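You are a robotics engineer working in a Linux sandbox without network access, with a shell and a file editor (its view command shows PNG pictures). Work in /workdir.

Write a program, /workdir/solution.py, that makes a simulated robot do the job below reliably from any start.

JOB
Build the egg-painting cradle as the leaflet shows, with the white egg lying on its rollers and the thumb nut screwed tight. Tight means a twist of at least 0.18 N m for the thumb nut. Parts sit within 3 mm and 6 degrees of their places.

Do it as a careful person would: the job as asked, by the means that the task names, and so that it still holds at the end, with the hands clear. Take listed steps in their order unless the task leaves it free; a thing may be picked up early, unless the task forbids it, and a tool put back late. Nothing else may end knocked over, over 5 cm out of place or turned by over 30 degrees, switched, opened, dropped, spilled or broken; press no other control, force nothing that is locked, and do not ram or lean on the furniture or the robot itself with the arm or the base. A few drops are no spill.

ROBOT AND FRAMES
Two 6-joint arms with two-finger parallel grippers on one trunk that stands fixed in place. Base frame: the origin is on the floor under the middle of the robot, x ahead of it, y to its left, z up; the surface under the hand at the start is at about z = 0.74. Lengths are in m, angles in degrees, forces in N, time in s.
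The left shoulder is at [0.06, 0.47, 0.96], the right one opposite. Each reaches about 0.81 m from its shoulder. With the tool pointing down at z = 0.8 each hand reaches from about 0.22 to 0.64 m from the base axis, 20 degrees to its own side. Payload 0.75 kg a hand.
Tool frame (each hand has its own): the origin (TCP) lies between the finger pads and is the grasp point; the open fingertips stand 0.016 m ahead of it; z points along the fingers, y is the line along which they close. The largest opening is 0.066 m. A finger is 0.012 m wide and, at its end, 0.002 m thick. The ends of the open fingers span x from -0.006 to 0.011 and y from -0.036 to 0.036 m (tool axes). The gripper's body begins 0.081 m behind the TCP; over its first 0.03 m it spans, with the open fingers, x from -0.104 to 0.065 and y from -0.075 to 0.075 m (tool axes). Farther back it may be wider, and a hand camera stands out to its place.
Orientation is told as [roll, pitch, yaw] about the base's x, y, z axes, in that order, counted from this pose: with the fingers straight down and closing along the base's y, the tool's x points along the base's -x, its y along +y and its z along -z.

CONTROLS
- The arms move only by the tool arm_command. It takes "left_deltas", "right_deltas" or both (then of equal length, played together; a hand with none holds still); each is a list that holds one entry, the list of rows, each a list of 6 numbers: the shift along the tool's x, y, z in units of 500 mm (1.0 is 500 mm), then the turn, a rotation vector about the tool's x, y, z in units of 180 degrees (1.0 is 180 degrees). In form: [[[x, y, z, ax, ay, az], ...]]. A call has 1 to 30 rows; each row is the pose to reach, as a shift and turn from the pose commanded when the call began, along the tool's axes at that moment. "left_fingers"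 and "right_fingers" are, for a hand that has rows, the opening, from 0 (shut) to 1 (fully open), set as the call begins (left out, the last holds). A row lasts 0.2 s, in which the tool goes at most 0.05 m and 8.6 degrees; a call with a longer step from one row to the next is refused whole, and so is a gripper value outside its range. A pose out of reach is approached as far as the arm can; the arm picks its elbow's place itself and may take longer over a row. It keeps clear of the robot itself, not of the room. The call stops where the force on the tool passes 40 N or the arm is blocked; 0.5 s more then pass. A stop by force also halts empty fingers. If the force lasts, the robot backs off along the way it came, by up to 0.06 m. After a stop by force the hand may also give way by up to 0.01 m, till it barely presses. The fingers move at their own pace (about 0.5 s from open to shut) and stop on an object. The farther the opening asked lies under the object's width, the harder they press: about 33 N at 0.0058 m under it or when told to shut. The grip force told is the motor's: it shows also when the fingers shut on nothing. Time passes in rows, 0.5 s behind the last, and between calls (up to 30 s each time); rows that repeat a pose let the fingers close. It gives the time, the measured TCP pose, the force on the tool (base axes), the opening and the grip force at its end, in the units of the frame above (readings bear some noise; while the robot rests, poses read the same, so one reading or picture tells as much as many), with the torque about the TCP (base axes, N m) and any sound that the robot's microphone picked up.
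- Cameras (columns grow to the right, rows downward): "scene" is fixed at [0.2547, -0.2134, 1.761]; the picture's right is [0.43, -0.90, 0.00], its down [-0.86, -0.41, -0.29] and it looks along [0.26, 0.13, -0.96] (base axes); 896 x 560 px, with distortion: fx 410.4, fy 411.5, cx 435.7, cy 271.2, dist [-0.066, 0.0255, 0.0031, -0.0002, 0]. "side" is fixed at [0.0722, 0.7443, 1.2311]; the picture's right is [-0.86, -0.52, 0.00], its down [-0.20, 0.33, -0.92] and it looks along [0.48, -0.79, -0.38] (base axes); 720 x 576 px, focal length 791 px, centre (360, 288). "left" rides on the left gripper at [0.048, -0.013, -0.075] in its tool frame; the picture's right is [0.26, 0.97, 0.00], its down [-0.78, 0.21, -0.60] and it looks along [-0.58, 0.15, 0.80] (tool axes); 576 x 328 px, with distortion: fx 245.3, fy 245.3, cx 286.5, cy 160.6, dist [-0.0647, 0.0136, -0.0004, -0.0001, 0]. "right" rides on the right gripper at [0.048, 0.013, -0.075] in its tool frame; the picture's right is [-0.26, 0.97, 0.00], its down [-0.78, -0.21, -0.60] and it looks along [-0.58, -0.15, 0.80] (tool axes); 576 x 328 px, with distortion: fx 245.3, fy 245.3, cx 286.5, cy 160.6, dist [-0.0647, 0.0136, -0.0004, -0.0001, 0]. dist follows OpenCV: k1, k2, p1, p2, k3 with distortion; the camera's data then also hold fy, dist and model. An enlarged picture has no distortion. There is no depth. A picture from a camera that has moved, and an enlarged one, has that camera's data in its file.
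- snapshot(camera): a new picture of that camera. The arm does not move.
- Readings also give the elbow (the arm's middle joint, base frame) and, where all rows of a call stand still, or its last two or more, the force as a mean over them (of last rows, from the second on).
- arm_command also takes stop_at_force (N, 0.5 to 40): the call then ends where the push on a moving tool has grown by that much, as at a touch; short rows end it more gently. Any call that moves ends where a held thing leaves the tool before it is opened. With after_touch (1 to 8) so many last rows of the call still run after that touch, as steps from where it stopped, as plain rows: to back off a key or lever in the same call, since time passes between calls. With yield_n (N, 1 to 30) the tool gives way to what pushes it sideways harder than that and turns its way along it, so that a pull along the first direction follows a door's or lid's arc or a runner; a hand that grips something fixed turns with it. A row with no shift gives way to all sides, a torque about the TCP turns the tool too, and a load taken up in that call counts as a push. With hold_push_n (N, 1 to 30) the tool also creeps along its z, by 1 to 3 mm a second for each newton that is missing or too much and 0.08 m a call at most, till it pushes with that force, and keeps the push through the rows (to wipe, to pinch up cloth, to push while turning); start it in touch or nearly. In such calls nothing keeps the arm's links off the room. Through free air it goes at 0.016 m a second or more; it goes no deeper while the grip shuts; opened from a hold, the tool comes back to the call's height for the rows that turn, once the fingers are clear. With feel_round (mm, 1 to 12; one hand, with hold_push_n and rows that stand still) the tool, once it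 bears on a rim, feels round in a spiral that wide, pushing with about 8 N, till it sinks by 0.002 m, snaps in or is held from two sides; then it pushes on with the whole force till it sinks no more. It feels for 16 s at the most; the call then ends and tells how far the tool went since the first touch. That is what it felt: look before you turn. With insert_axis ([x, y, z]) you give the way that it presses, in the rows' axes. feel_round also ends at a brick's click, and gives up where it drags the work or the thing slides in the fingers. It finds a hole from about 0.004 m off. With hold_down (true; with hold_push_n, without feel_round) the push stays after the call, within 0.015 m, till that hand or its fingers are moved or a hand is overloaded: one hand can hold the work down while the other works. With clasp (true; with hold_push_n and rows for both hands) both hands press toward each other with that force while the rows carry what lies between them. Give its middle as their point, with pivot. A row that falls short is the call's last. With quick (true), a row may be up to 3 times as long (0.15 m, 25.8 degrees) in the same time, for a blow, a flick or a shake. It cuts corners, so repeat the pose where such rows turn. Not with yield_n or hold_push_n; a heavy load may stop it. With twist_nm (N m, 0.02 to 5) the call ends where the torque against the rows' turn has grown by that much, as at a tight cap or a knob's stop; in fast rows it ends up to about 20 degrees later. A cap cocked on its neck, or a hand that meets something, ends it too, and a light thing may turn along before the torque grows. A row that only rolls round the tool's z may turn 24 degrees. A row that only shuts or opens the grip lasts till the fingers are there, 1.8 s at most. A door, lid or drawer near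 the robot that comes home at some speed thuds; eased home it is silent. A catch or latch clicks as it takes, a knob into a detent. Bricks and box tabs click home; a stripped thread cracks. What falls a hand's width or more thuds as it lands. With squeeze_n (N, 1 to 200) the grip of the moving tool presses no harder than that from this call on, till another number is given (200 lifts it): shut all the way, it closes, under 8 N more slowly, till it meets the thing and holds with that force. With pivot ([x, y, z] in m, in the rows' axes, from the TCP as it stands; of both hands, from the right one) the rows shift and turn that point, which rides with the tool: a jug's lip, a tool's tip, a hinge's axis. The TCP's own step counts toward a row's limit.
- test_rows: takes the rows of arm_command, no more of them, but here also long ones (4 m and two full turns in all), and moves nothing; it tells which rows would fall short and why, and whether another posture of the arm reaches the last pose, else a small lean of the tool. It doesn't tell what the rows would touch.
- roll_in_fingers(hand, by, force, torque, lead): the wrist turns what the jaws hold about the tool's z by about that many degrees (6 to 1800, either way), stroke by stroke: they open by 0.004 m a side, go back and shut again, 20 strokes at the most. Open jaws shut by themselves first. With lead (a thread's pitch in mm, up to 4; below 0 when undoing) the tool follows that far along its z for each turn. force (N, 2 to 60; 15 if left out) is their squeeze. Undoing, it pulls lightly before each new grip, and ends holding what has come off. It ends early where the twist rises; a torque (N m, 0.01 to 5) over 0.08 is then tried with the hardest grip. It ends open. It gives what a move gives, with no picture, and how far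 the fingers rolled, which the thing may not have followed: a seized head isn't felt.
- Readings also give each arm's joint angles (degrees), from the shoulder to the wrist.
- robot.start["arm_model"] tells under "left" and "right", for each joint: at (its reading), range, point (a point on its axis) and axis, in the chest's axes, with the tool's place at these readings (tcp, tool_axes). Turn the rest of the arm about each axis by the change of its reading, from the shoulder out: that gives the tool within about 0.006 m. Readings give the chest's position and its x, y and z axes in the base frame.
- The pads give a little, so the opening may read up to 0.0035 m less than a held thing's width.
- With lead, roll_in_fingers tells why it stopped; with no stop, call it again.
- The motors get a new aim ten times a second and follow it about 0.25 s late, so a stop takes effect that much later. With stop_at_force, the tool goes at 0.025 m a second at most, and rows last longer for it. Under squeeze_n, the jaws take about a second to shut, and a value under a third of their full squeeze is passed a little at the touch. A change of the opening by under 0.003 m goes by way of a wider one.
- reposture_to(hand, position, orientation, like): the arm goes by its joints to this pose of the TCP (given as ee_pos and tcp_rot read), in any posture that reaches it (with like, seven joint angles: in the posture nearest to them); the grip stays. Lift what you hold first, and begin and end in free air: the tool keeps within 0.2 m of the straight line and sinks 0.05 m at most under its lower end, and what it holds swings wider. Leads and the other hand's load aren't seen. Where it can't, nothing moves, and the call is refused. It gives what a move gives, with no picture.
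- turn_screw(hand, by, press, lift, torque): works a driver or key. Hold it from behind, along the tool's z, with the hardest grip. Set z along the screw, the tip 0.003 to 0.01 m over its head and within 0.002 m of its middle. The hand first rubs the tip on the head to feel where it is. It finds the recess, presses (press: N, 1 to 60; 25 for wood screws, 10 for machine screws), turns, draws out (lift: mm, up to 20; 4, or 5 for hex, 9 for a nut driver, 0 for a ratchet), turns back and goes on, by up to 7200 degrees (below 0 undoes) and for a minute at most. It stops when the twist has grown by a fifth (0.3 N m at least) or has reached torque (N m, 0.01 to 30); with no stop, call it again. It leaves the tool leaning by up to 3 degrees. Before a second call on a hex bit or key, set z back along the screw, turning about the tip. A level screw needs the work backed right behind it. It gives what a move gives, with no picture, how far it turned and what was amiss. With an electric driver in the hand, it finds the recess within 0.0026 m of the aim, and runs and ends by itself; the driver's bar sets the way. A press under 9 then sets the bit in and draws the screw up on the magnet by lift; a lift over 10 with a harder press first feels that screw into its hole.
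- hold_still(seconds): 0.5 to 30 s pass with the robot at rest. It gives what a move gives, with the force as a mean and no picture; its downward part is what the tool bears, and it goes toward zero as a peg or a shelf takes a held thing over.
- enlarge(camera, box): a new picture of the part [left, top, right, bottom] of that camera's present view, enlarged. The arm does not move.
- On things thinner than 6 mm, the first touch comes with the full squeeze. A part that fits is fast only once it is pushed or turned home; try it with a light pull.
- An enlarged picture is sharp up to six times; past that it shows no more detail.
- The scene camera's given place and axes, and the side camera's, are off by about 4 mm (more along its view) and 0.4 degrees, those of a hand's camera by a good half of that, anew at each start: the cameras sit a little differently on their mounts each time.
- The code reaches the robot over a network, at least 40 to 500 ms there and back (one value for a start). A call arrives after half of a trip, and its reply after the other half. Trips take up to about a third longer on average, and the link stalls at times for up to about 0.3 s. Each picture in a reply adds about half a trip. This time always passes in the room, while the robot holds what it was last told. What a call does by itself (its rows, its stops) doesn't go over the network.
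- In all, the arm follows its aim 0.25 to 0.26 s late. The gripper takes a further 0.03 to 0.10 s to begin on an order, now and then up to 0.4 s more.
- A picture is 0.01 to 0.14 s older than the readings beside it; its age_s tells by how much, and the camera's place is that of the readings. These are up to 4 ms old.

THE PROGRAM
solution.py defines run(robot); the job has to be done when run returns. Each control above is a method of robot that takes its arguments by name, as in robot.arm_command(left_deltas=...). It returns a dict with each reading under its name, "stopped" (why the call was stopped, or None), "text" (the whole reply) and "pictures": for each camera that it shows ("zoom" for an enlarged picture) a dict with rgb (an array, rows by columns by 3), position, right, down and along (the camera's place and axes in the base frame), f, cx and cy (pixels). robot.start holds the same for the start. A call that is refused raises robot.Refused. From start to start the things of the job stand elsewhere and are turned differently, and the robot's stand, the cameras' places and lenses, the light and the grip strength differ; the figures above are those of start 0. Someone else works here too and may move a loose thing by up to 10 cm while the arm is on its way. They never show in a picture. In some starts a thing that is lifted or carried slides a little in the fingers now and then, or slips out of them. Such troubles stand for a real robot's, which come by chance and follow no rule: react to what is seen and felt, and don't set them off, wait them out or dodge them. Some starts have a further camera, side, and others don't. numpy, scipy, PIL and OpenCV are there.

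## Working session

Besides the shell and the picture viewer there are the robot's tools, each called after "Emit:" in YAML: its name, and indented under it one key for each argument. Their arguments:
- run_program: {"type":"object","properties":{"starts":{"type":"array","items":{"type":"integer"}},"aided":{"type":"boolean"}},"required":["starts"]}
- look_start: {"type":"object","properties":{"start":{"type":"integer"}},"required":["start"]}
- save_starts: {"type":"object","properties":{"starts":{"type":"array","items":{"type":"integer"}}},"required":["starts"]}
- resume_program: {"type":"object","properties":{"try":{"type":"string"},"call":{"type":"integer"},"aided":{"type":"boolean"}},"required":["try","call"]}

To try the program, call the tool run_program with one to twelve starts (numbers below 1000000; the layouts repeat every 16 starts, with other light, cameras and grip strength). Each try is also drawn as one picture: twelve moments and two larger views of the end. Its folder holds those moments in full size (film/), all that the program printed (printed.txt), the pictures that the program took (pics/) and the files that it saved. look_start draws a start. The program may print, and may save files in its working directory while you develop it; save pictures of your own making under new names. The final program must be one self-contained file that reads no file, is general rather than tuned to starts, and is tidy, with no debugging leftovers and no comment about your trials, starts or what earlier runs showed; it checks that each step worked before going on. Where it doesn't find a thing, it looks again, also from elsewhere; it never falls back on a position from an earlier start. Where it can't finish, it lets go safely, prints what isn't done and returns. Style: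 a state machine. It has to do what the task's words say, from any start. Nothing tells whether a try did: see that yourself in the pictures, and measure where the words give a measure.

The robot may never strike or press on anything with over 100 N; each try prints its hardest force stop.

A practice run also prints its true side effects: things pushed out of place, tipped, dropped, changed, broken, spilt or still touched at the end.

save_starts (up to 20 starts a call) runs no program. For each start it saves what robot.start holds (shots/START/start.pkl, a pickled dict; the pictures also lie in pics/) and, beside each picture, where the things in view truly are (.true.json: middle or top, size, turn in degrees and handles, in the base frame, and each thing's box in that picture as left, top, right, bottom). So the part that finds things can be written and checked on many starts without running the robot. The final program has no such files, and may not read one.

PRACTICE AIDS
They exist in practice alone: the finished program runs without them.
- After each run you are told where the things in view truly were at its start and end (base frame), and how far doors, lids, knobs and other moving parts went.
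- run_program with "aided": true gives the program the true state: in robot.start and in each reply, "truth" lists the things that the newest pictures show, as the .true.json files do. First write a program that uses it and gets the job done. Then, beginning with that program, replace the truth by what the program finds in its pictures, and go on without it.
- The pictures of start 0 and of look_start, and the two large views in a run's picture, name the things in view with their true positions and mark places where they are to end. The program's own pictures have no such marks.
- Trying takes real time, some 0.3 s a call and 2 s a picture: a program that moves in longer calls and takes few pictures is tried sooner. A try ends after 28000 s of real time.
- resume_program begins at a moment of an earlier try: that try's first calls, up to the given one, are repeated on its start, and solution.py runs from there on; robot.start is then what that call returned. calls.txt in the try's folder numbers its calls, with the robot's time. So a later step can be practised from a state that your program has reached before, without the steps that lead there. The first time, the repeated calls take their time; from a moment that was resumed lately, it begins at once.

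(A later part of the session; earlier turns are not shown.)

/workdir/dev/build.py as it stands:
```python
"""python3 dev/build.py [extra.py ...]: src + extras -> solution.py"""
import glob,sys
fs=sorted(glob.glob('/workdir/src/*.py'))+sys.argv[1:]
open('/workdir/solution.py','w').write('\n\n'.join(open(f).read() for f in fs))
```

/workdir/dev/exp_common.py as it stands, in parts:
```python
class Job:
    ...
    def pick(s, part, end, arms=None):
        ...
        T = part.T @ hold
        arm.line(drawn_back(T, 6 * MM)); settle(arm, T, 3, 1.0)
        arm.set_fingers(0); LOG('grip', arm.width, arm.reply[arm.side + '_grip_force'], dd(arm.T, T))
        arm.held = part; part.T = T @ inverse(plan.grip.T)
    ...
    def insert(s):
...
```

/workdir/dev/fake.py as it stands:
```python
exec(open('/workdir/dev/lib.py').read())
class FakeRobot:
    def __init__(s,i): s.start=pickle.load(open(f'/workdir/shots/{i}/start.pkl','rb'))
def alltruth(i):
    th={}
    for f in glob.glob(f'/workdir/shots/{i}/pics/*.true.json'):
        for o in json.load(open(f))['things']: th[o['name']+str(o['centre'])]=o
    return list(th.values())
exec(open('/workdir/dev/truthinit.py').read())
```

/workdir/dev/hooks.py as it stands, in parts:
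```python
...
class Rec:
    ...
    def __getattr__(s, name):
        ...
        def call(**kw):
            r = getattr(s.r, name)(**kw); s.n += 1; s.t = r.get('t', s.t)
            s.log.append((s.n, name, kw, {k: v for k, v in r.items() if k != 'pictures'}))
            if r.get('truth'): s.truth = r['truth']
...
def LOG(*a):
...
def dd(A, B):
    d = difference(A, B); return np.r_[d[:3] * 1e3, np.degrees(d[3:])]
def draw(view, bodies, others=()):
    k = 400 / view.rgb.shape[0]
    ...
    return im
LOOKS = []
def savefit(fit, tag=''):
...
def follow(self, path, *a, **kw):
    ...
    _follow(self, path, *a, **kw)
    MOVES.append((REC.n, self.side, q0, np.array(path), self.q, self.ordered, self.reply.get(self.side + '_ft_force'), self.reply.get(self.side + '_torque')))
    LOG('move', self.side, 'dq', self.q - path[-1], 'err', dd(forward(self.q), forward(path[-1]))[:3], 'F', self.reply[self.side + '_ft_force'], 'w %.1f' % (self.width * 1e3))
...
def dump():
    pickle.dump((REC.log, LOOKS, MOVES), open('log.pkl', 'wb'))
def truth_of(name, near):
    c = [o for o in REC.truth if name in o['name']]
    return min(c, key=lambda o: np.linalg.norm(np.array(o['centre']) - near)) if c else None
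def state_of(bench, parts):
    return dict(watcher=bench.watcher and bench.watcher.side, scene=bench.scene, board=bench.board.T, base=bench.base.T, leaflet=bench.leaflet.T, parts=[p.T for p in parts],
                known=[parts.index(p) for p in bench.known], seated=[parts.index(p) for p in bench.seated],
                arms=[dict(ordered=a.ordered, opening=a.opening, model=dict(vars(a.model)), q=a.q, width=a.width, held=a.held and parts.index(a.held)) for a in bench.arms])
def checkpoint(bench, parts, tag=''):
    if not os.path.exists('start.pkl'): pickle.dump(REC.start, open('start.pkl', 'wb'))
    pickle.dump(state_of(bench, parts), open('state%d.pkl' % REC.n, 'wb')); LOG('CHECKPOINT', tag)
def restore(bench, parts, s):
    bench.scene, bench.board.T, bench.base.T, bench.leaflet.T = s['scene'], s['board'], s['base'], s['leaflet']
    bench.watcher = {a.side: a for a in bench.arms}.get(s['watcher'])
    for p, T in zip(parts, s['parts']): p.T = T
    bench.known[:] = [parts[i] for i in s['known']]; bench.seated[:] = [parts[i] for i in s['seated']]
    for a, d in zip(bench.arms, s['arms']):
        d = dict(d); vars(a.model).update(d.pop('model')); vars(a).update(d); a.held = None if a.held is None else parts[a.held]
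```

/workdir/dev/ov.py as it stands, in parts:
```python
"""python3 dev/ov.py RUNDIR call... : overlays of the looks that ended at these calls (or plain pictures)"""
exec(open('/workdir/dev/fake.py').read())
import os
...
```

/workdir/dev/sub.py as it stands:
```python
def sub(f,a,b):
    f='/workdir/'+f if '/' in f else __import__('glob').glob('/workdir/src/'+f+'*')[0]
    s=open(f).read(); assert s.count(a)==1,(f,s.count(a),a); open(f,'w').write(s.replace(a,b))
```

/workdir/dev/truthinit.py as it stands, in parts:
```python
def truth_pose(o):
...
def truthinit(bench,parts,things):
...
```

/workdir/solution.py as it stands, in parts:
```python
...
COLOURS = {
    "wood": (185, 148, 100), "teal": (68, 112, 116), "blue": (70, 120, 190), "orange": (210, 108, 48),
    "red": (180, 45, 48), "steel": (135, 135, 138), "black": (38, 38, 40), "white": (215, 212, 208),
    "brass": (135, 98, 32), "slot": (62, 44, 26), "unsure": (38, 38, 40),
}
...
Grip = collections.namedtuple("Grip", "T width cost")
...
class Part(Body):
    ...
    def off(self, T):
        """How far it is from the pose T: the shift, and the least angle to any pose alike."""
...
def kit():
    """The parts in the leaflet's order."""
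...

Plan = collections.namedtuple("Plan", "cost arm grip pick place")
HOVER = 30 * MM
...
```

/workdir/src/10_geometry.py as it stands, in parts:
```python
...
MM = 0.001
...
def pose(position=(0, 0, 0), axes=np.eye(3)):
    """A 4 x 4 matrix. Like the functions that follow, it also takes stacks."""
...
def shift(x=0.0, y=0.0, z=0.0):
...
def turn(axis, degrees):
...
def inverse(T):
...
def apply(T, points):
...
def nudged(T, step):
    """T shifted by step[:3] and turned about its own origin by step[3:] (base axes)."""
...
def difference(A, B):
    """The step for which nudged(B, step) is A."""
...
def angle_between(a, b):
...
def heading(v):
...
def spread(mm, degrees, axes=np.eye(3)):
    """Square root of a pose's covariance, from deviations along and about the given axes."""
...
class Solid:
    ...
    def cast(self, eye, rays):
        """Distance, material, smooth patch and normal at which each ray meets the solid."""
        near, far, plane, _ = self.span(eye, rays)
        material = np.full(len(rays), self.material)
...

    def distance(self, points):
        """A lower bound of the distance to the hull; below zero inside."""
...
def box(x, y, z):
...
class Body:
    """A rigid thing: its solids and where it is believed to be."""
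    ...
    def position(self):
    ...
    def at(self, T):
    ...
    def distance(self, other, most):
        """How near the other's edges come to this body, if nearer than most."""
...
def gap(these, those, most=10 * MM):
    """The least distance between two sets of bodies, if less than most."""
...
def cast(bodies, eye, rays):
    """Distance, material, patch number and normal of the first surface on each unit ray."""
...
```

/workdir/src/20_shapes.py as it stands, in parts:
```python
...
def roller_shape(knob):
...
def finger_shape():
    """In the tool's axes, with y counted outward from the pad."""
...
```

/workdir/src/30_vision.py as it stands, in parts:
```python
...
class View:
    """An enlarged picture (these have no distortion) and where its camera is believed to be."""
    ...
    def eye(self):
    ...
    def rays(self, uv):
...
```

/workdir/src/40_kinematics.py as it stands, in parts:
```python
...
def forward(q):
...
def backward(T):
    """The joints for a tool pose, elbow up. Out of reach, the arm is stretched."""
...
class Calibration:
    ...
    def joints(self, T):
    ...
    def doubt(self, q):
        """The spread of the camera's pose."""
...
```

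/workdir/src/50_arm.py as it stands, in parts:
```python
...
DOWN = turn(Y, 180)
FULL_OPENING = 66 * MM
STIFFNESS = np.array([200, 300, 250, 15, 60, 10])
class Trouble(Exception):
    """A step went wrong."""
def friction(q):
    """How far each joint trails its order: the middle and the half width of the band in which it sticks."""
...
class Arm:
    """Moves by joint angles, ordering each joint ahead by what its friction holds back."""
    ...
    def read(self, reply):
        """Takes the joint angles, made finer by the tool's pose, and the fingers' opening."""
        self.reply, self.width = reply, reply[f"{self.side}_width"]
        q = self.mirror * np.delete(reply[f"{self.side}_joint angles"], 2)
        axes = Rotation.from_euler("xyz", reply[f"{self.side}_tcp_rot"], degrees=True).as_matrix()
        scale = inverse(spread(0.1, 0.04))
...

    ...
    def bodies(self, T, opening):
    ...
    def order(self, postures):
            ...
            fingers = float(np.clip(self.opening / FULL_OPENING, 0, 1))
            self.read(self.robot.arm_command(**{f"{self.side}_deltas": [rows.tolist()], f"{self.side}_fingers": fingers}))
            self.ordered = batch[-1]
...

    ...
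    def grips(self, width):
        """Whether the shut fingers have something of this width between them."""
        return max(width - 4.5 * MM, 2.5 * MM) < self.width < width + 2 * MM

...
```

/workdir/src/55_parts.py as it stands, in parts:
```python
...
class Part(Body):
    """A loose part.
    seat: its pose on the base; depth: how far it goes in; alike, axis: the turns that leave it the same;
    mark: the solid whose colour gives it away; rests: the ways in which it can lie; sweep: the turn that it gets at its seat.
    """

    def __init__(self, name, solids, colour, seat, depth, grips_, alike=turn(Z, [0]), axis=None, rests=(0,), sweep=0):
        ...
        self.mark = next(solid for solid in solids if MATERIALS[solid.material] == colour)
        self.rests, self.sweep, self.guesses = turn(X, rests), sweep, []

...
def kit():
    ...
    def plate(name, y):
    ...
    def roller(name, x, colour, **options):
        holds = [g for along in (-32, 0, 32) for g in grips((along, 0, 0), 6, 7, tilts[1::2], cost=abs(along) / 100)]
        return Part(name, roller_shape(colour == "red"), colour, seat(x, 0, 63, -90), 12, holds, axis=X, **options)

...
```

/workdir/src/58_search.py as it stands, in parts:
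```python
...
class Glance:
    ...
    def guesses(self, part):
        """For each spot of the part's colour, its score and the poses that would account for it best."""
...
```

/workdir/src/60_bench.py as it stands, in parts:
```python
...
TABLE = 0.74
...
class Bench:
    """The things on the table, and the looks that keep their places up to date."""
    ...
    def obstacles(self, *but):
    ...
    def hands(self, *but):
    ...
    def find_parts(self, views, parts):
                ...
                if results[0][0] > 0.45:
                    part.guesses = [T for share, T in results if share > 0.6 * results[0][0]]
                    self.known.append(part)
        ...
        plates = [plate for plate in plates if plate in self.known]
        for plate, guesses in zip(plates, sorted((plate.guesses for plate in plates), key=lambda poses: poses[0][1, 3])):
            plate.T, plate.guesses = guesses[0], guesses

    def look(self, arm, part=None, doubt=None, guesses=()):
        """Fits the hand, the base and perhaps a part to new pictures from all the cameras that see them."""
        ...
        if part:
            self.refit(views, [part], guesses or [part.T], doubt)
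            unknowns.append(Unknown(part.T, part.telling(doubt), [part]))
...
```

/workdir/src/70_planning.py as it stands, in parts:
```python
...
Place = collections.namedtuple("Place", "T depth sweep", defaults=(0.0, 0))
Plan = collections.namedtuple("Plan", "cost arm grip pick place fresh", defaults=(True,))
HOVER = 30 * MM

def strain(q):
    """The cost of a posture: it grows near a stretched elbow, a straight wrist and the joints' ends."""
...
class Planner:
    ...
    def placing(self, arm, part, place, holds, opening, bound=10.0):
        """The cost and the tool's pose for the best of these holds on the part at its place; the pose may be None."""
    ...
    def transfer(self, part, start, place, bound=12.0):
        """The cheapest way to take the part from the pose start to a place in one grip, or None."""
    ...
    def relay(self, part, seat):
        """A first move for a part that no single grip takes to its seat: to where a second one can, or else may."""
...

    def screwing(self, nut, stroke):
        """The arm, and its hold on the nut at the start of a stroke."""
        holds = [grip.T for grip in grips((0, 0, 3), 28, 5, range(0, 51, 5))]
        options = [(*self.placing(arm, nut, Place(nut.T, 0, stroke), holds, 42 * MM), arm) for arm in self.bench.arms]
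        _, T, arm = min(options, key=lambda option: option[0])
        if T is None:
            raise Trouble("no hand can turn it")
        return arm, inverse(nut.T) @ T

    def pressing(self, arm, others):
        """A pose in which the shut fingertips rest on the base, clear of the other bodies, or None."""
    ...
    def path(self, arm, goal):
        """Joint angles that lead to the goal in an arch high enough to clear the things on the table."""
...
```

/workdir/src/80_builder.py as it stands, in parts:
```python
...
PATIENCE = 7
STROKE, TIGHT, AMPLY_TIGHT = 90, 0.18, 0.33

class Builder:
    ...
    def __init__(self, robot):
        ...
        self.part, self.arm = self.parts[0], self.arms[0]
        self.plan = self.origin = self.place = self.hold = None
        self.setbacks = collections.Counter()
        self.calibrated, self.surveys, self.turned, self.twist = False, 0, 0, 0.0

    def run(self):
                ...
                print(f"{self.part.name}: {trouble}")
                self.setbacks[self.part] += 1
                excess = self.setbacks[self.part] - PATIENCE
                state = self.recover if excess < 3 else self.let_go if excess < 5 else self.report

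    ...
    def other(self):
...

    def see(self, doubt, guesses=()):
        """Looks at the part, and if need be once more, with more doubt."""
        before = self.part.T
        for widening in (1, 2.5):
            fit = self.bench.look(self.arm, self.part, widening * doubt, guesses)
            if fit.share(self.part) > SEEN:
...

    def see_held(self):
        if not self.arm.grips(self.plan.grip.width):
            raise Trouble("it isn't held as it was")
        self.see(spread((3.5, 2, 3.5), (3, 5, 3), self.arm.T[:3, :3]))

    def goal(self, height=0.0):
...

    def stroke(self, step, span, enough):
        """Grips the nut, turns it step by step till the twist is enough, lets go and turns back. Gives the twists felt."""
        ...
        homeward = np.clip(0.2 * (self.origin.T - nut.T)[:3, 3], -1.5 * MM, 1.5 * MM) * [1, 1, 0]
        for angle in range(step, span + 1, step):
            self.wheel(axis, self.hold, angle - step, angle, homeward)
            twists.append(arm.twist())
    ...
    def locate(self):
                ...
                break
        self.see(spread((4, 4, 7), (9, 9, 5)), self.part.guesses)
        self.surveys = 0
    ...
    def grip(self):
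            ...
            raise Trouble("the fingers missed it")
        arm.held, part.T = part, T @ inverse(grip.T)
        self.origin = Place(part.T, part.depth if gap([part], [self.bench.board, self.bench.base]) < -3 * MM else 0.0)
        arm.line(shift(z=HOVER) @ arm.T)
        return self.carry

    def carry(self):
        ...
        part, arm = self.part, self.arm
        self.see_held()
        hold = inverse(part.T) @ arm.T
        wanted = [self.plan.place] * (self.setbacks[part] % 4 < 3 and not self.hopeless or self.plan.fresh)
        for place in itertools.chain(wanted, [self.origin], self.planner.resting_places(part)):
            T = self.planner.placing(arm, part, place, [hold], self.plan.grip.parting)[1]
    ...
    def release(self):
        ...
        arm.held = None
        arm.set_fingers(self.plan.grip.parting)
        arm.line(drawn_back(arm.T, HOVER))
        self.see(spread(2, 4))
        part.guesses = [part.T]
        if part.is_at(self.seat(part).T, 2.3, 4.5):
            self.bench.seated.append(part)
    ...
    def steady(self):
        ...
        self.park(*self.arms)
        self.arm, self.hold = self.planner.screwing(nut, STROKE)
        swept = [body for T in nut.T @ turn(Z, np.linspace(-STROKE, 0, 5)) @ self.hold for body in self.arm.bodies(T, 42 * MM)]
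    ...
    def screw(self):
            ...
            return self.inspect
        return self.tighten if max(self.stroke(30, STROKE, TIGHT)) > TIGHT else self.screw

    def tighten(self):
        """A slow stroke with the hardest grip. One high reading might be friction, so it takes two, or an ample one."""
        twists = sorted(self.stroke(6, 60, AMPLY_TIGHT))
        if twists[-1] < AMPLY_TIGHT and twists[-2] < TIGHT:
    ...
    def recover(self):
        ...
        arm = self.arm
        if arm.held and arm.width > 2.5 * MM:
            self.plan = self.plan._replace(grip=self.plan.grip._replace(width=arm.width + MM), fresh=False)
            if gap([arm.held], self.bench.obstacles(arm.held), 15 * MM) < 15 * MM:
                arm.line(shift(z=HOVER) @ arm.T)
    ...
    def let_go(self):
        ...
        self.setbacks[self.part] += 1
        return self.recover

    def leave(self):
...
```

```bash
cd /workdir && python3 - <<'E'
exec(open('/workdir/dev/sub.py').read())
sub('70','"cost arm grip pick place fresh", defaults=(True,))','"cost arm grip pick place")')
sub('80','''        self.see_held()
        hold = inverse(part.T) @ arm.T
        wanted = [self.plan.place] * (self.setbacks[part] % 4 < 3 and not self.hopeless or self.plan.fresh)
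''','''        self.goes += 1
        self.see_held(range(-75, 76, 25) if self.goes > 1 else [0])
        hold = inverse(part.T) @ arm.T
        wanted = [] if self.goes > 2 or self.hopeless else [self.plan.place]
''')
sub('80','''    def see_held(self):
        if not self.arm.grips(self.plan.grip.width):
            raise Trouble("it isn't held as it was")
        self.see(spread((3.5, 2, 3.5), (3, 5, 3), self.arm.T[:3, :3]))
''','''    def see_held(self, swings=(0,)):
        """Looks at the part in the fingers, where it may have slid, or swung by about one of these angles."""
        T = self.arm.T @ shift(z=8 * MM)
        if self.arm.width < EMPTY:
            raise Trouble("it has slipped out")
        self.see(spread((3.5, 2, 3.5), (3, 5, 3), T[:3, :3]), inverse(self.part.T) @ T @ turn(Y, swings) @ inverse(T) @ self.part.T)
''')
sub('80','''    def see(self, doubt, guesses=()):
        """Looks at the part, and if need be once more, with more doubt."""''','''    def see(self, doubt, variants=shift([0])):
        """Looks at the part, and if need be once more, with more doubt."""''')
sub('80','widening * doubt, guesses)','widening * doubt, variants)')
sub('80','(9, 9, 5)), self.part.guesses)','(9, 9, 5)), self.part.variants)\n        self.part.variants = shift([0])')
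sub('80','        part.guesses = [part.T]\n','')
sub('60','doubt=None, guesses=()):','doubt=None, variants=None):')
sub('60','guesses or [part.T], doubt)','part.T @ variants, doubt)')
sub('60','part.guesses = [T for share, T in results if share > 0.6 * results[0][0]]','part.variants = inverse(part.T) @ [T for share, T in results if share > 0.6 * results[0][0]]')
sub('60','''        for plate, guesses in zip(plates, sorted((plate.guesses for plate in plates), key=lambda poses: poses[0][1, 3])):
            plate.T, plate.guesses = guesses[0], guesses
''','''        for plate, found in zip(plates, sorted(map(copy.copy, plates), key=lambda plate: plate.position[1])):
            plate.T, plate.variants = found.T, found.variants
''')
sub('55','self.rests, self.sweep, self.guesses = turn(X, rests), sweep, []','self.rests, self.sweep, self.variants = turn(X, rests), sweep, shift([0])')
sub('55','''sweep: the turn that it gets at its seat.
''','''sweep: the turn that it gets at its seat;
    variants: poses, in its own axes, that the pictures so far allow as well.
''')
sub('80','''        if arm.held and arm.width > 2.5 * MM:
            self.plan = self.plan._replace(grip=self.plan.grip._replace(width=arm.width + MM), fresh=False)
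''','''        if arm.held and arm.width > EMPTY:
''')
sub('80','''            return self.carry
        arm.held = None''','''            return self.carry if self.goes < 3 else self.let_go
        arm.held = None''')
sub('80','arm.held, part.T = part, T @ inverse(grip.T)','arm.held, part.T, self.goes = part, T @ inverse(grip.T), 0')
sub('80','self.calibrated, self.surveys, self.turned, self.twist = False, 0, 0, 0.0','self.calibrated, self.surveys, self.goes, self.turned, self.twist = False, 0, 0, 0, 0.0')
sub('80','arm.set_fingers(self.plan.grip.parting)','arm.set_fingers(max(self.plan.grip.parting, arm.width + 5 * MM))')
sub('80','''        self.setbacks[self.part] += 1
        return self.recover
''','''        return self.recover
''')
sub('50','FULL_OPENING = 66 * MM','FULL_OPENING, EMPTY = 66 * MM, 2.5 * MM')
sub('50','4.5 * MM, 2.5 * MM)','4.5 * MM, EMPTY)')

s=open('/workdir/dev/hooks.py').read()
s=s[:s.index('def truth_of')]+'''def truth_of(name, near):
    c = [o for o in REC.truth if name in o['name']]
    return min(c, key=lambda o: np.linalg.norm(np.array(o['centre']) - near)) if c else None
def state_of(B):
    bench, parts = B.bench, B.parts
    return dict(watcher=bench.watcher and bench.watcher.side, scene=bench.scene, board=bench.board.T, base=bench.base.T, leaflet=bench.leaflet.T, parts=[(p.T, p.variants, B.setbacks[p]) for p in parts],
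                known=[parts.index(p) for p in bench.known], seated=[parts.index(p) for p in bench.seated],
                arms=[dict(ordered=a.ordered, opening=a.opening, model=dict(vars(a.model)), q=a.q, width=a.width, held=a.held and parts.index(a.held)) for a in bench.arms],
                plain={k: v for k, v in vars(B).items() if isinstance(v, (int, float, np.ndarray, np.number))}, part=parts.index(B.part), arm=B.arms.index(B.arm),
                origin=B.origin and tuple(B.origin), place=B.place and tuple(B.place), plan=B.plan and (B.arms.index(B.plan.arm), tuple(B.plan.grip), B.plan.pick, tuple(B.plan.place)))
def restore(B, s):
    bench, parts = B.bench, B.parts
    bench.scene, bench.board.T, bench.base.T, bench.leaflet.T = s['scene'], s['board'], s['base'], s['leaflet']
    bench.watcher = {a.side: a for a in bench.arms}.get(s['watcher'])
    for p, t in zip(parts, s['parts']): p.T, p.variants, B.setbacks[p] = t
    bench.known[:] = [parts[i] for i in s['known']]; bench.seated[:] = [parts[i] for i in s['seated']]
    for a, d in zip(bench.arms, s['arms']):
        d = dict(d); vars(a.model).update(d.pop('model')); vars(a).update(d); a.held = None if a.held is None else parts[a.held]
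    vars(B).update(s['plain']); B.part, B.arm = parts[s['part']], B.arms[s['arm']]
    B.origin, B.place = (s[k] and Place(*s[k]) for k in ('origin', 'place')); p = s['plan']
    B.plan = p and Plan(0, B.arms[p[0]], Grip(*p[1]), p[2], Place(*p[3]))
def _wrap(name):
    f = getattr(Builder, name)
    def state(B):
        if name in ('choose', 'steady', 'tighten', 'recover', 'enter', 'approach', 'inspect', 'survey', 'carry'):
            os.makedirs('state', exist_ok=True); pickle.dump(state_of(B), open('%s%d.pkl' % (name, REC.n + REC.first), 'wb'))
        LOG('STATE', name, B.part.name, 'cpu %.0f wall %.0f' % (time.process_time(), time.time() - T0))
        try: nxt = f(B)
        except (Trouble, REC.Refused) as t: LOG('TROUBLE', t); raise
        if name == 'think': LOG('plan', '%.2f' % B.plan.cost, B.plan.arm.side, B.plan.arm.model.joints(B.plan.pick).round(), 'w %.0f' % (B.plan.grip.width * 1e3), B.plan.grip.T[:3, 2], B.plan.place.T[:3, 3] * 1e3)
        if name == 'survey': LOG('found', (B.bench.base.position * 1e3).round(1), *[(p.name, (p.position * 1e3).round().tolist()) for p in B.bench.known if p not in B.bench.seated])
        if name == 'steady': LOG('screwing', B.arm.side, B.hold[:3, 2], B.arm.q.round(), B.other.reply[B.other.side + '_ft_force'])
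        if name == 'inspect': LOG('final', *['%s %.1f' % (p.off(B.seat(p).T)[0] * 1e3, p.off(B.seat(p).T)[1]) for p in B.parts])
        return nxt
    setattr(Builder, name, state)
for _n in 'survey calibrate choose look_around locate think approach grip carry enter lower release steady tighten inspect recover let_go leave'.split(): _wrap(_n)
_see = Builder.see
def see(B, *a, **kw):
    fit = _see(B, *a, **kw); o = truth_of(B.part.name.split()[-1], B.part.position); e = B.part.off(B.seat(B.part).T)
    LOG('off', e[0] * 1e3, '%.1f' % e[1], 'w %.1f' % (B.arm.width * 1e3), *(['vs truth', (B.part.position - truth_pose(o)[:3, 3]) * 1e3, round(heading(B.part.T[:3, 0]) - o['yaw'])] if o else []))
    return fit
Builder.see = see
_stroke = Builder.stroke
def stroke(B, *a):
    t = _stroke(B, *a); o = truth_of('nut', B.part.position)
    LOG('stroke', B.turned, np.array(t), 'drift', (B.part.T - B.origin.T)[:3, 3] * 1e3, '%.1f' % heading(B.bench.base.T[:3, 0]), *([o['centre'], o['yaw']] if o else []))
    return t
Builder.stroke = stroke
_fingers = Arm.set_fingers
def set_fingers(a, w):
    _fingers(a, w)
    if not w: LOG('shut', '%.1f' % (a.width * 1e3), a.reply[a.side + '_grip_force'], 'err', LAST[0][:3])
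Arm.set_fingers = set_fingers
_settle, LAST, T0 = Arm.settle, [None], time.time()
def settle(a, T, *r):
    out = _settle(a, T, *r); LAST[0] = dd(a.T, T); return out
Arm.settle = settle
RESUME = None
def run(robot):
    global REC
    REC = robot = Rec(robot); REC.first = 0; now = robot.start
    if RESUME: robot.start = pickle.load(open('/workdir/runs/%s/start.pkl' % RESUME[0], 'rb')); REC.first = RESUME[2]
    pickle.dump(robot.start, open('start.pkl', 'wb'))
    B = Builder(robot)
    if RESUME:
        restore(B, pickle.load(open('/workdir/runs/%s/%s%d.pkl' % RESUME, 'rb')))
        for a in B.arms: a.reply = now
        def first(): del B.survey; return getattr(B, RESUME[1])
        B.survey = first
    if 'tweak' in globals(): tweak(B)
    try: B.run()
    finally: dump()
'''
s=s.replace("os.makedirs('state', exist_ok=True); ","")
i=s.index('def draw('); j=s.index('LOOKS = []'); s=s[:i]+s[j:]
open('/workdir/dev/hooks.py','w').write(s)
E
cat > dev/b.sh <<'E'
# sh dev/b.sh [RUNDIR STATE CALL]  (extra experiment code: EXP=file)
cd /workdir; echo > /tmp/resume.py; [ -n "$1" ] && echo "RESUME = ('$1', '$2', $3)" > /tmp/resume.py
python3 dev/build.py dev/hooks.py dev/truthinit.py /tmp/resume.py $EXP
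E
cat > dev/sim.py <<'E'
"""python3 dev/sim.py START [python statement run on the world W]: crude kinematic stand-in, to catch slips in the logic"""
exec(open('/workdir/dev/fake.py').read())
import os
N=int(sys.argv[1]); D='/tmp/sim%d'%N+os.environ.get('TAG',''); os.makedirs(D,exist_ok=True); os.chdir(D)
exec(open('/workdir/dev/hooks.py').read())
class Sim:
    class Refused(Exception): pass
    def __init__(s):
        s.start=FakeRobot(N).start; s.arms={k:Arm(s,k) for k in('left','right')}; s.b=Bench(s,list(s.arms.values())); s.parts=kit()
        th=alltruth(N)
        if os.path.exists(f'/workdir/runs/018_start{N+16}'): th=pickle.load(open(f'/workdir/runs/018_start{N+16}/start.pkl','rb'))['truth']
        truthinit(s.b,s.parts,th); s.b.leaflet.T=shift(.02)@s.b.leaflet.T; s.turned=0; s.t=0
        s.seats=[(p.name.split()[-1],s.b.base.T@p.seat) for p in s.parts]
    def seat(s,p):
        for n,T in s.seats:
            if p.name.endswith(n) and np.linalg.norm((p.T-T)[:2,3])<.003: return T
    def arm_command(s,**kw):
        side='left' if 'left_deltas' in kw else 'right'; a=s.arms[side]; rows=np.array(kw[side+'_deltas'][0])*np.repeat([.5,np.pi],3)
        P=nudged(np.eye(4),np.vstack([np.zeros(6),rows])); d=difference(P[1:],P[:-1])
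        assert np.linalg.norm(d[:,:3],axis=1).max()<.05 and np.degrees(np.linalg.norm(d[:,3:],axis=1).max())<8.6,'long row'
        o=kw[side+'_fingers']*.066
        if o==0 and not a.held:
            pts=np.mgrid[-4:10:2,-a.width*500:a.width*500:.25,-5:17:2].reshape(3,-1).T*MM
            for p in s.parts:
                m=np.min([x.distance(apply(inverse(p.T)@a.T,pts)) for x in p.solids],0)<0
                if m.any(): a.held=p; a.w=np.ptp(pts[m,1])-.001
        if o>0 and a.held:
            T=s.seat(a.held)
            if T is not None and a.held.position[2]>T[2,3]: a.held.T=pose(T[:3,3],a.held.T[:3,:3])
            a.held=None
        a.width=a.w if a.held else o
        before=a.T; q=a.ordered=backward(forward(a.ordered)@P[-1])
        for _ in range(3): q=a.ordered-friction(q)[0]
        a.q=q; tq=[0,0,0]; p=a.held
        if p:
            T=s.seat(p)
            if 'nut' in p.name and T is not None and p.position[2]<T[2,3]+1e-5:
                s.turned-=dd(a.T,before)[5]; p.T=shift(z=-max(0,min(s.turned,2124))/360e3)@T; tq=[0,0,.25*(s.turned>2124)]
            else:
                p.T=a.T@inverse(before)@p.T; T=s.seat(p)
                dz=T[2,3]-p.T[2,3] if T is not None else TABLE-apply(p.T,p.cloud)[:,2].min()
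                if dz>0: p.T=shift(z=dz)@p.T; a.q=a.model.joints(shift(z=dz)@a.T)
        g=gap(a.bodies(a.T,a.width+.002),s.b.obstacles(p)+s.b.hands(a))
        if g<-.001: LOG('SIM touches %.1f'%(g*1e3))
        s.t+=.5+.2*len(rows); r=dict(stopped=None,t=s.t)
        for k,a in s.arms.items():
            r.update({k+'_width':a.width,k+'_joint angles':np.insert(a.q*a.mirror,2,0),k+'_ee_pos':a.T[:3,3],k+'_tcp_rot':Rotation.from_matrix((a.T@DOWN)[:3,:3]).as_euler('xyz',degrees=True),k+'_torque':tq,k+'_ft_force':[0,0,0],k+'_grip_force':0})
        return r
    def enlarge(s,camera,box):
        p=s.start['pictures'][camera]; K=np.array([[p['f'],0,p['cx']],[0,p['fy'],p['cy']],[0,0,1]]); size=np.array([640,400] if camera=='scene' else [448,256])
        c=cv2.undistortPoints(np.array([[[box[0],box[1]]],[[box[2],box[3]]]],float),K,np.array(p['dist'],float))[:,0]
        f=min(size/(c[1]-c[0])); cx,cy=size/2-f*c.mean(0); pic=dict(rgb=np.zeros((size[1],size[0],3),np.uint8),f=f,cx=cx,cy=cy)
        v=View(dict(pic),s.b.scene if camera=='scene' else s.arms[camera].T@s.arms[camera].model.camera)
        _,m,_,n=cast(s.b.obstacles()+s.b.hands(),v.eye,v.rays(np.indices(size[::-1])[::-1].reshape(2,-1).T))
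        pic['rgb']=(np.array(list(COLOURS.values()))[m]*(.75+.25*n@[.3,.2,.93])[:,None]).reshape(pic['rgb'].shape).astype(np.uint8)
        return {'pictures':{'zoom':pic}}
W=Sim()
if len(sys.argv)>2: exec(sys.argv[2])
run(W)
print([(np.round(p.off(W.b.base.T@p.seat)[0]*1e3).tolist(),round(p.off(W.b.base.T@p.seat)[1])) for p in W.parts])
E
cat > dev/l.sh <<'E'
# dev/l.sh RUN|dir [grep -v pattern]
d=$1; [ -d "$d" ] || d=$(ls -d /workdir/runs/${1/_/_start}* | tail -1)
grep -vE "${2:- move }" $d/log.txt | sed "s/  */ /g; s/\[ /[/g; s/ \]/]/g; s/hand \[[^]]*\]//; s/'size': [^]]*\], //; s/'name': //; s/-0\. /0 /g; s/\.0,/,/g" | cut -c1-${W:-190}
E
export OPENBLAS_NUM_THREADS=1; (timeout 560 python3 dev/sim.py 12 > /tmp/o12 2>&1 &) ; timeout 560 python3 dev/sim.py 1 2>&1 | tail; cat /tmp/o12; bash dev/l.sh /tmp/sim1 " move | look | off " | tail -30
```

```text
drive roller: the fingers missed it
drive roller: the fingers missed it
drive roller: the fingers missed it
drive roller: the fingers missed it
drive roller: the fingers missed it
drive roller: the fingers missed it
drive roller: the fingers missed it
drive roller: the fingers missed it
Not done: the drive roller isn't in its place; the egg isn't in its place; the pen guide isn't in its place; the thumb nut isn't in its place; the thumb nut isn't tight
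[([-0.0, -0.0, 0.0], 0), ([0.0, 0.0, 0.0], 0), ([0.0, 0.0, 0.0], 0), ([-119.0, -269.0, -52.0], 50), ([69.0, 326.0, -67.0], 31), ([-77.0, -160.0, -120.0], 0), ([-214.0, 9.0, -142.0], 0)]
278 382 STATE think drive roller cpu 119 wall 120
278 382 plan 0.97 right [22. 40. 97. 30. 62. 43.] w 6 [-0.5 0. -0.87] [508.05 29.96 803.]
278 382 STATE approach drive roller cpu 119 wall 120
282 387 STATE grip drive roller cpu 120 wall 122
285 391 shut 16.5 0 err [0 0 -0.]
285 391 TROUBLE the fingers missed it
285 391 STATE recover drive roller cpu 121 wall 122
288 395 STATE survey drive roller cpu 121 wall 122
292 400 found [540. 30. 740.] ('thumb nut', [359, 40, 748.0]) ('pen guide', [485, -130, 752.0]) ('egg', [593, 355, 763.0]) ('drive roller', [389, -239, 750.0])
292 400 STATE choose drive roller cpu 126 wall 128
292 400 STATE locate drive roller cpu 126 wall 128
297 405 STATE think drive roller cpu 128 wall 130
297 405 plan 0.96 right [22. 40. 97. 30. 62. 43.] w 6 [-0.5 0. -0.87] [508.03 29.96 803.]
297 405 STATE approach drive roller cpu 128 wall 130
301 410 STATE grip drive roller cpu 130 wall 132
304 414 shut 16.5 0 err [0 0 -0.]
304 414 TROUBLE the fingers missed it
304 414 STATE recover drive roller cpu 130 wall 132
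307 418 STATE survey drive roller cpu 130 wall 132
311 423 found [540. 30. 740.] ('thumb nut', [359, 40, 748.0]) ('pen guide', [485, -130, 752.0]) ('egg', [593, 355, 763.0]) ('drive roller', [389, -239, 750.0])
311 423 STATE choose drive roller cpu 136 wall 137
311 423 STATE locate drive roller cpu 136 wall 137
316 428 STATE think drive roller cpu 138 wall 139
316 428 plan 0.96 right [22. 40. 97. 30. 62. 43.] w 6 [-0.5 0. -0.87] [508.07 29.92 803.]
316 428 STATE approach drive roller cpu 138 wall 139
320 433 STATE grip drive roller cpu 139 wall 141
323 437 shut 16.5 0 err [0 0 -0.]
323 437 TROUBLE the fingers missed it
323 437 STATE recover drive roller cpu 139 wall 141
326 441 STATE leave drive roller cpu 139 wall 141
```

```bash
cd /workdir && cat /tmp/o12; python3 - <<'E'
exec(open('/workdir/dev/sub.py').read())
sub('55','''        holds = [g for along in (-32, 0, 32) for g in grips((along, 0, 0), 6, 7, tilts[1::2], cost=abs(along) / 100)]
        return Part(name, roller_shape(colour == "red"), colour,''','''        shaft, *wheels = roller_shape(colour == "red")
        finger, rims = Body("finger", finger_shape()), Body("wheels", wheels)
        holds = [grip for along in (-36, -31, 0, 31, 36) for grip in grips((along, 0, 0), 6, 7, tilts[1::2], cost=abs(along) / 100)
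                 if gap([finger.at(grip.T @ shift(y=3 * MM))], [rims]) > 0.5 * MM]
        return Part(name, [shaft] + wheels, colour,''')
E
cat > /tmp/t2.py <<'E'
exec(open('/workdir/dev/fake.py').read())
print(sorted({(round(g.cost*100),round(np.degrees(np.arcsin(g.T[0,2])*np.sign(g.T[0,3])))) for g in kit()[2].grips}))
for i in map(int,sys.argv[1:]):
    t0=time.time(); r=FakeRobot(i); arms=[Arm(r,k) for k in('left','right')]; b=Bench(r,arms); parts=kit(); P=Planner(b); truthinit(b,parts,alltruth(i)); b.leaflet.T=shift(.02)@b.leaflet.T
    out=[]
    for p in parts:
        seat=Place(b.base.T@p.seat,p.depth,p.sweep); s=''
        if p not in b.known: b.known.append(p); s='?'
        else:
          for k in range(3):
            pl=P.transfer(p,p.T,seat); d=pl; pl=pl or P.relay(p,seat)
            if not pl: s+='NONE'; break
            s+='%s%.1f/%d'%(pl.arm.side[0],pl.cost,angle_between(pl.grip.T[:3,2],-Z))
            if d: break
            s+='>'; p.T=pl.place.T
        out.append(s); p.T=seat.T
    arm,hold=P.screwing(p,90); q=arm.model.joints(p.T@turn(Z,[0,-45,-90])@hold); o=arms[1-arms.index(arm)]
    T=P.pressing(o,[x for T in p.T@turn(Z,[0,-45,-90])@hold for x in arm.bodies(T,.042)])
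    print(i,*out,'| screw',arm.side,round(angle_between(hold[:3,2],-Z)),'camup' if hold[2,0]>0 else 'camdown',q[:,2].round(),q[:,4].round(),strain(q),'press',T is not None and (round(angle_between(T[:3,2],-Z)),o.model.joints(T)[2].round()),'%.0fs'%(time.time()-t0))
E
export OPENBLAS_NUM_THREADS=1; python3 /tmp/t2.py 0 1 2 3 4 5 6 7 > /tmp/a & python3 /tmp/t2.py 8 9 10 11 12 13 14 15 | tail -8; wait; cat /tmp/a
```

```text
[(31, -40), (31, -30), (31, -20), (31, -10), (31, 0), (36, -30), (36, -20), (36, -10), (36, 0), (36, 10), (36, 20)]
8 l0.5/29>r1.4/49 l0.5/24 r2.5/0 r1.7/0 l4.5/0 r1.4/45 r1.0/40 | screw right 40 camdown [52. 73. 54.] [60. 29. 58.] [0.77 0.21 0.69] press (20, np.float64(82.0)) 5s
9 l1.3/55 l0.2/19 r4.6/0 r2.0/0 l1.0/10 r2.6/55 l0.9/40 | screw left 40 camdown [58. 76. 55.] [56. 28. 59.] [0.5  0.27 0.62] press (20, np.float64(79.0)) 4s
10 l1.3/50 l0.2/19 r4.6/0 r2.2/0 l1.0/0 r2.6/55 l0.9/40 | screw left 40 camdown [58. 76. 55.] [56. 28. 59.] [0.5  0.27 0.62] press (20, np.float64(79.0)) 5s
11 l3.4/54>r1.0/44 l3.3/54 r1.9/0 r2.3/0 l2.2/29 r1.4/50 r1.0/40 | screw right 40 camdown [53. 71. 47.] [57. 30. 63.] [0.71 0.18 1.09] press (30, np.float64(67.0)) 3s
[(31, -40), (31, -30), (31, -20), (31, -10), (31, 0), (36, -30), (36, -20), (36, -10), (36, 0), (36, 10), (36, 20)]
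0 l3.4/55 l0.4/24 r6.4/19 r2.7/0 l1.3/10 r4.1/55 r3.0/50 | screw left 45 camdown [47. 68. 33.] [56. 26. 67.] [1.1  0.64 2.23] press (30, np.float64(79.0)) 4s
1 l3.4/55 l0.4/24 r4.1/19 r3.4/19 l1.2/19 r4.1/55 l1.5/45 | screw left 45 camdown [47. 68. 33.] [56. 26. 67.] [1.1  0.64 2.23] press (30, np.float64(79.0)) 3s
2 l1.2/50 l0.2/19 r3.2/19 r2.5/0 l1.1/0 r2.6/55 r1.6/45 | screw left 40 camdown [58. 76. 55.] [56. 28. 59.] [0.5  0.27 0.62] press (20, np.float64(79.0)) 4s
3 l1.2/50 l0.2/19 r4.6/0 r2.0/0 l1.0/0 r2.6/55 r1.8/45 | screw left 40 camdown [58. 76. 55.] [56. 28. 59.] [0.5  0.27 0.62] press (20, np.float64(79.0)) 4s
4 l3.4/55 l0.4/24 r6.4/19 r2.7/0 l1.3/10 r4.1/55 r3.0/50 | screw left 45 camdown [47. 68. 33.] [56. 26. 67.] [1.1  0.64 2.23] press (30, np.float64(79.0)) 3s
5 l1.2/45>r0.6/35 l1.2/49 r1.5/0 r1.4/0 l0.5/19>r0.8/0 r1.1/45 r0.6/29 | screw right 35 camdown [60. 79. 66.] [61. 33. 54.] [0.38 0.01 0.19] press (20, np.float64(67.0)) 3s
6 l1.2/49>r0.6/35 l1.2/49 r1.9/0 r1.0/0 r1.9/10 r1.1/45 r0.6/29 | screw right 35 camdown [60. 79. 66.] [61. 33. 54.] [0.38 0.01 0.19] press (20, np.float64(68.0)) 3s
7 l3.4/55 l0.4/24 NONE l1.9/0 l1.2/10 r4.1/55 r2.8/50 | screw left 45 camdown [47. 68. 33.] [56. 26. 67.] [1.1  0.64 2.23] press (30, np.float64(79.0)) 14sTraceback (most recent call last):
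  File "/tmp/t2.py", line 17, in <module>
    arm,hold=P.screwing(p,90); q=arm.model.joints(p.T@turn(Z,[0,-45,-90])@hold); o=arms[1-arms.index(arm)]
             ~~~~~~~~~~^^^^^^
  File "/workdir/src/70_planning.py", line 111, in screwing
    raise Trouble("no hand can turn it")
Trouble: no hand can turn it
```

```bash
cd /workdir && python3 - <<'E'
exec(open('/workdir/dev/sub.py').read())
sub('55','''        holds = [grip for along in (-36, -31, 0, 31, 36) for grip in grips((along, 0, 0), 6, 7, tilts[1::2], cost=abs(along) / 100)
                 if gap([finger.at(grip.T @ shift(y=3 * MM))], [rims]) > 0.5 * MM]
''','''        holds = [grip for along in (-47, -37, -31, 0, 31, 37, 47) for depth, spare, cost in ((7, 14, 0), (4, 9, 1.5))
                 for grip in grips((along, 0, 0), 6, depth, range(-50, 51, 10), cost=cost + abs(along) / 100, spare=spare)
                 if gap([finger.at(grip.T @ shift(y=3 * MM))], [rims]) > -1.2 * MM]
        holds += grips((0, 0, 4.5), 34, 0, [0], yaw=90, cost=1.5)
''')
sub('70','''    def screwing(self, nut, stroke):
        """The arm, and its hold on the nut at the start of a stroke."""
        holds = [grip.T for grip in grips((0, 0, 3), 28, 5, range(0, 51, 5))]
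        options = [(*self.placing(arm, nut, Place(nut.T, 0, stroke), holds, 42 * MM), arm) for arm in self.bench.arms]
        _, T, arm = min(options, key=lambda option: option[0])
        if T is None:
            raise Trouble("no hand can turn it")
        return arm, inverse(nut.T) @ T
''','''    def screwing(self, nut):
        """The arm that is to turn the nut, its hold at the start of a stroke, and the stroke's angle."""
        holds, bound, best = [grip.T for grip in grips((0, 0, 3), 28, 5, range(0, 58, 3))], 10.0, None
        for arm, (stroke, cost) in itertools.product(self.bench.arms, ((90, 0), (70, 0.6), (50, 1.6))):
            more, T = self.placing(arm, nut, Place(nut.T, 0, stroke), holds, NUT_OPENING, bound - cost)
            if T is not None:
                bound, best = cost + more, (arm, inverse(nut.T) @ T, stroke)
        if not best:
            raise Trouble("no hand can turn it")
        return best
''')
sub('70','HOVER = 30 * MM','HOVER, NUT_OPENING = 30 * MM, 42 * MM')
s=open('/workdir/src/80_builder.py').read()
s=s.replace('42 * MM','NUT_OPENING').replace('STROKE, TIGHT, AMPLY_TIGHT = 90, ','TIGHT, AMPLY_TIGHT = ').replace('self.arm, self.hold = self.planner.screwing(nut, STROKE)','self.arm, self.hold, self.span = self.planner.screwing(nut)')
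s=s.replace('self.stroke(30, STROKE, TIGHT)','self.stroke(self.span, 3, TIGHT)').replace('self.stroke(6, 60, AMPLY_TIGHT)','self.stroke(50, 10, AMPLY_TIGHT)').replace('STROKE','self.span')
s=s.replace('def stroke(self, step, span, enough)','def stroke(self, span, steps, enough)').replace('for angle in range(step, span + 1, step):','for angle in np.linspace(0, span, steps + 1)[1:]:').replace('angle - step, angle','angle - span / steps, angle')
s=s.replace('self.plan = self.origin = self.place = self.hold = None','self.plan = self.origin = self.place = self.hold = self.span = None')
open('/workdir/src/80_builder.py','w').write(s)
s=open('/tmp/t2.py').read()
s=s.replace("arm,hold=P.screwing(p,90)","arm,hold,sp=P.screwing(p)").replace("[0,-45,-90]","[0,-sp/2,-sp]").replace("'| screw',","'| screw',sp,").replace("print(sorted({","0 and print(sorted({")
s=s.replace("            if d: break","            if 'roller' in p.name: s+='(%d w%d e%d,%d)'%(apply(pl.grip.T,[.0025,0,.01])[0]*1e3,pl.grip.opening*1e3,pl.arm.model.joints(pl.pick)[2],pl.arm.model.joints(P.placing(pl.arm,p,pl.place,[pl.grip.T],pl.grip.parting)[1])[2])\n            if d: break").replace(",'press',T is not None and (round(angle_between(T[:3,2],-Z)),o.model.joints(T)[2].round())",",T is not None")
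open('/tmp/t2.py','w').write(s)
E
export OPENBLAS_NUM_THREADS=1; python3 /tmp/t2.py 0 1 2 3 5 7 > /tmp/a & python3 /tmp/t2.py 8 11 12 13 14 15 | tail -8; wait; cat /tmp/a
```

```text
8 l0.5/29>r1.4/49 l0.5/24 r1.4/0(0 w20 e75,64) r0.8/0(0 w20 e79,65) l4.5/0 r1.4/45 r1.0/40 | screw 90 right 42 camdown [54. 75. 56.] [58. 26. 57.] [0.66 0.53 0.59] True 3s
11 l3.4/54>r1.0/44 l3.3/54 r1.0/0(0 w20 e87,59) r1.2/0(0 w20 e59,61) l2.2/29 r1.4/50 r1.0/40 | screw 90 right 42 camdown [55. 74. 49.] [55. 27. 62.] [0.6  0.44 0.95] True 4s
12 l1.8/55>l5.1/59>r4.1/69 l1.8/59 r2.8/0(0 w48 e99,52) r2.3/0(0 w48 e84,62) r1.7/19 r3.7/55 r2.9/50 | screw 50 right 51 camdown [48. 55. 41.] [36. 24. 45.] [1.02 1.36 1.54] True 7s
13 l3.4/55 l0.4/24 r3.5/10(0 w15 e80,53) l1.6/0(0 w20 e68,55) l1.7/19 r4.1/55 l1.5/45 | screw 70 left 45 camdown [56. 68. 48.] [45. 26. 54.] [0.55 0.64 1.  ] True 6s
14 l0.5/29>r1.4/49 l0.5/24 r1.2/0(0 w20 e102,64) r0.7/0(0 w20 e83,65) l1.9/10 r1.4/45 r1.0/40 | screw 90 right 42 camdown [54. 75. 56.] [58. 26. 57.] [0.66 0.53 0.59] True 4s
15 l4.6/59>r3.8/69 l1.1/29 r1.8/0(0 w20 e81,58) r1.2/0(0 w20 e93,60) r1.3/19 r2.1/55 r1.9/40 | screw 70 right 45 camdown [45. 65. 53.] [55. 27. 47.] [1.21 0.59 0.74] True 8s
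0 l3.4/55 l0.4/24 r4.3/10(0 w15 e66,53) r2.7/0(31 w20 e69,59) l1.3/10 r4.1/55 r3.0/50 | screw 70 left 45 camdown [56. 68. 48.] [45. 26. 54.] [0.55 0.64 1.  ] True 5s
1 l3.4/55 l0.4/24 r3.5/10(0 w15 e86,53) r2.7/0(0 w48 e107,53) l1.2/19 r4.1/55 l1.5/45 | screw 70 left 45 camdown [56. 68. 48.] [45. 26. 54.] [0.55 0.64 1.  ] True 5s
2 l1.2/50 l0.2/19 r2.1/0(0 w20 e93,49) r1.8/0(0 w20 e69,52) l1.1/0 r2.6/55 r1.6/45 | screw 90 left 42 camdown [60. 78. 57.] [55. 25. 58.] [0.42 0.65 0.53] True 4s
3 l1.2/50 l0.2/19 r2.6/0(0 w20 e65,49) r1.6/0(0 w20 e87,52) l1.0/0 r2.6/55 r1.8/45 | screw 90 left 42 camdown [60. 78. 57.] [55. 25. 58.] [0.42 0.65 0.53] True 6s
5 l1.2/45>r0.6/35 l1.2/49 r0.6/0(0 w20 e101,73) r1.0/9(-31 w20 e64,66) l0.5/19>r0.8/0 r1.1/45 r0.6/29 | screw 90 right 36 camdown [61. 80. 67.] [60. 32. 53.] [0.35 0.04 0.16] True 3s
7 l3.4/55 l0.4/24 r5.1/19(48 w15 e48,60)>l1.5/0(0 w20 e105,54) l1.5/0(0 w20 e69,55) l1.2/10 r4.1/55 r2.8/50 | screw 70 left 45 camdown [56. 68. 48.] [45. 26. 54.] [0.55 0.64 1.  ] True 8s
```

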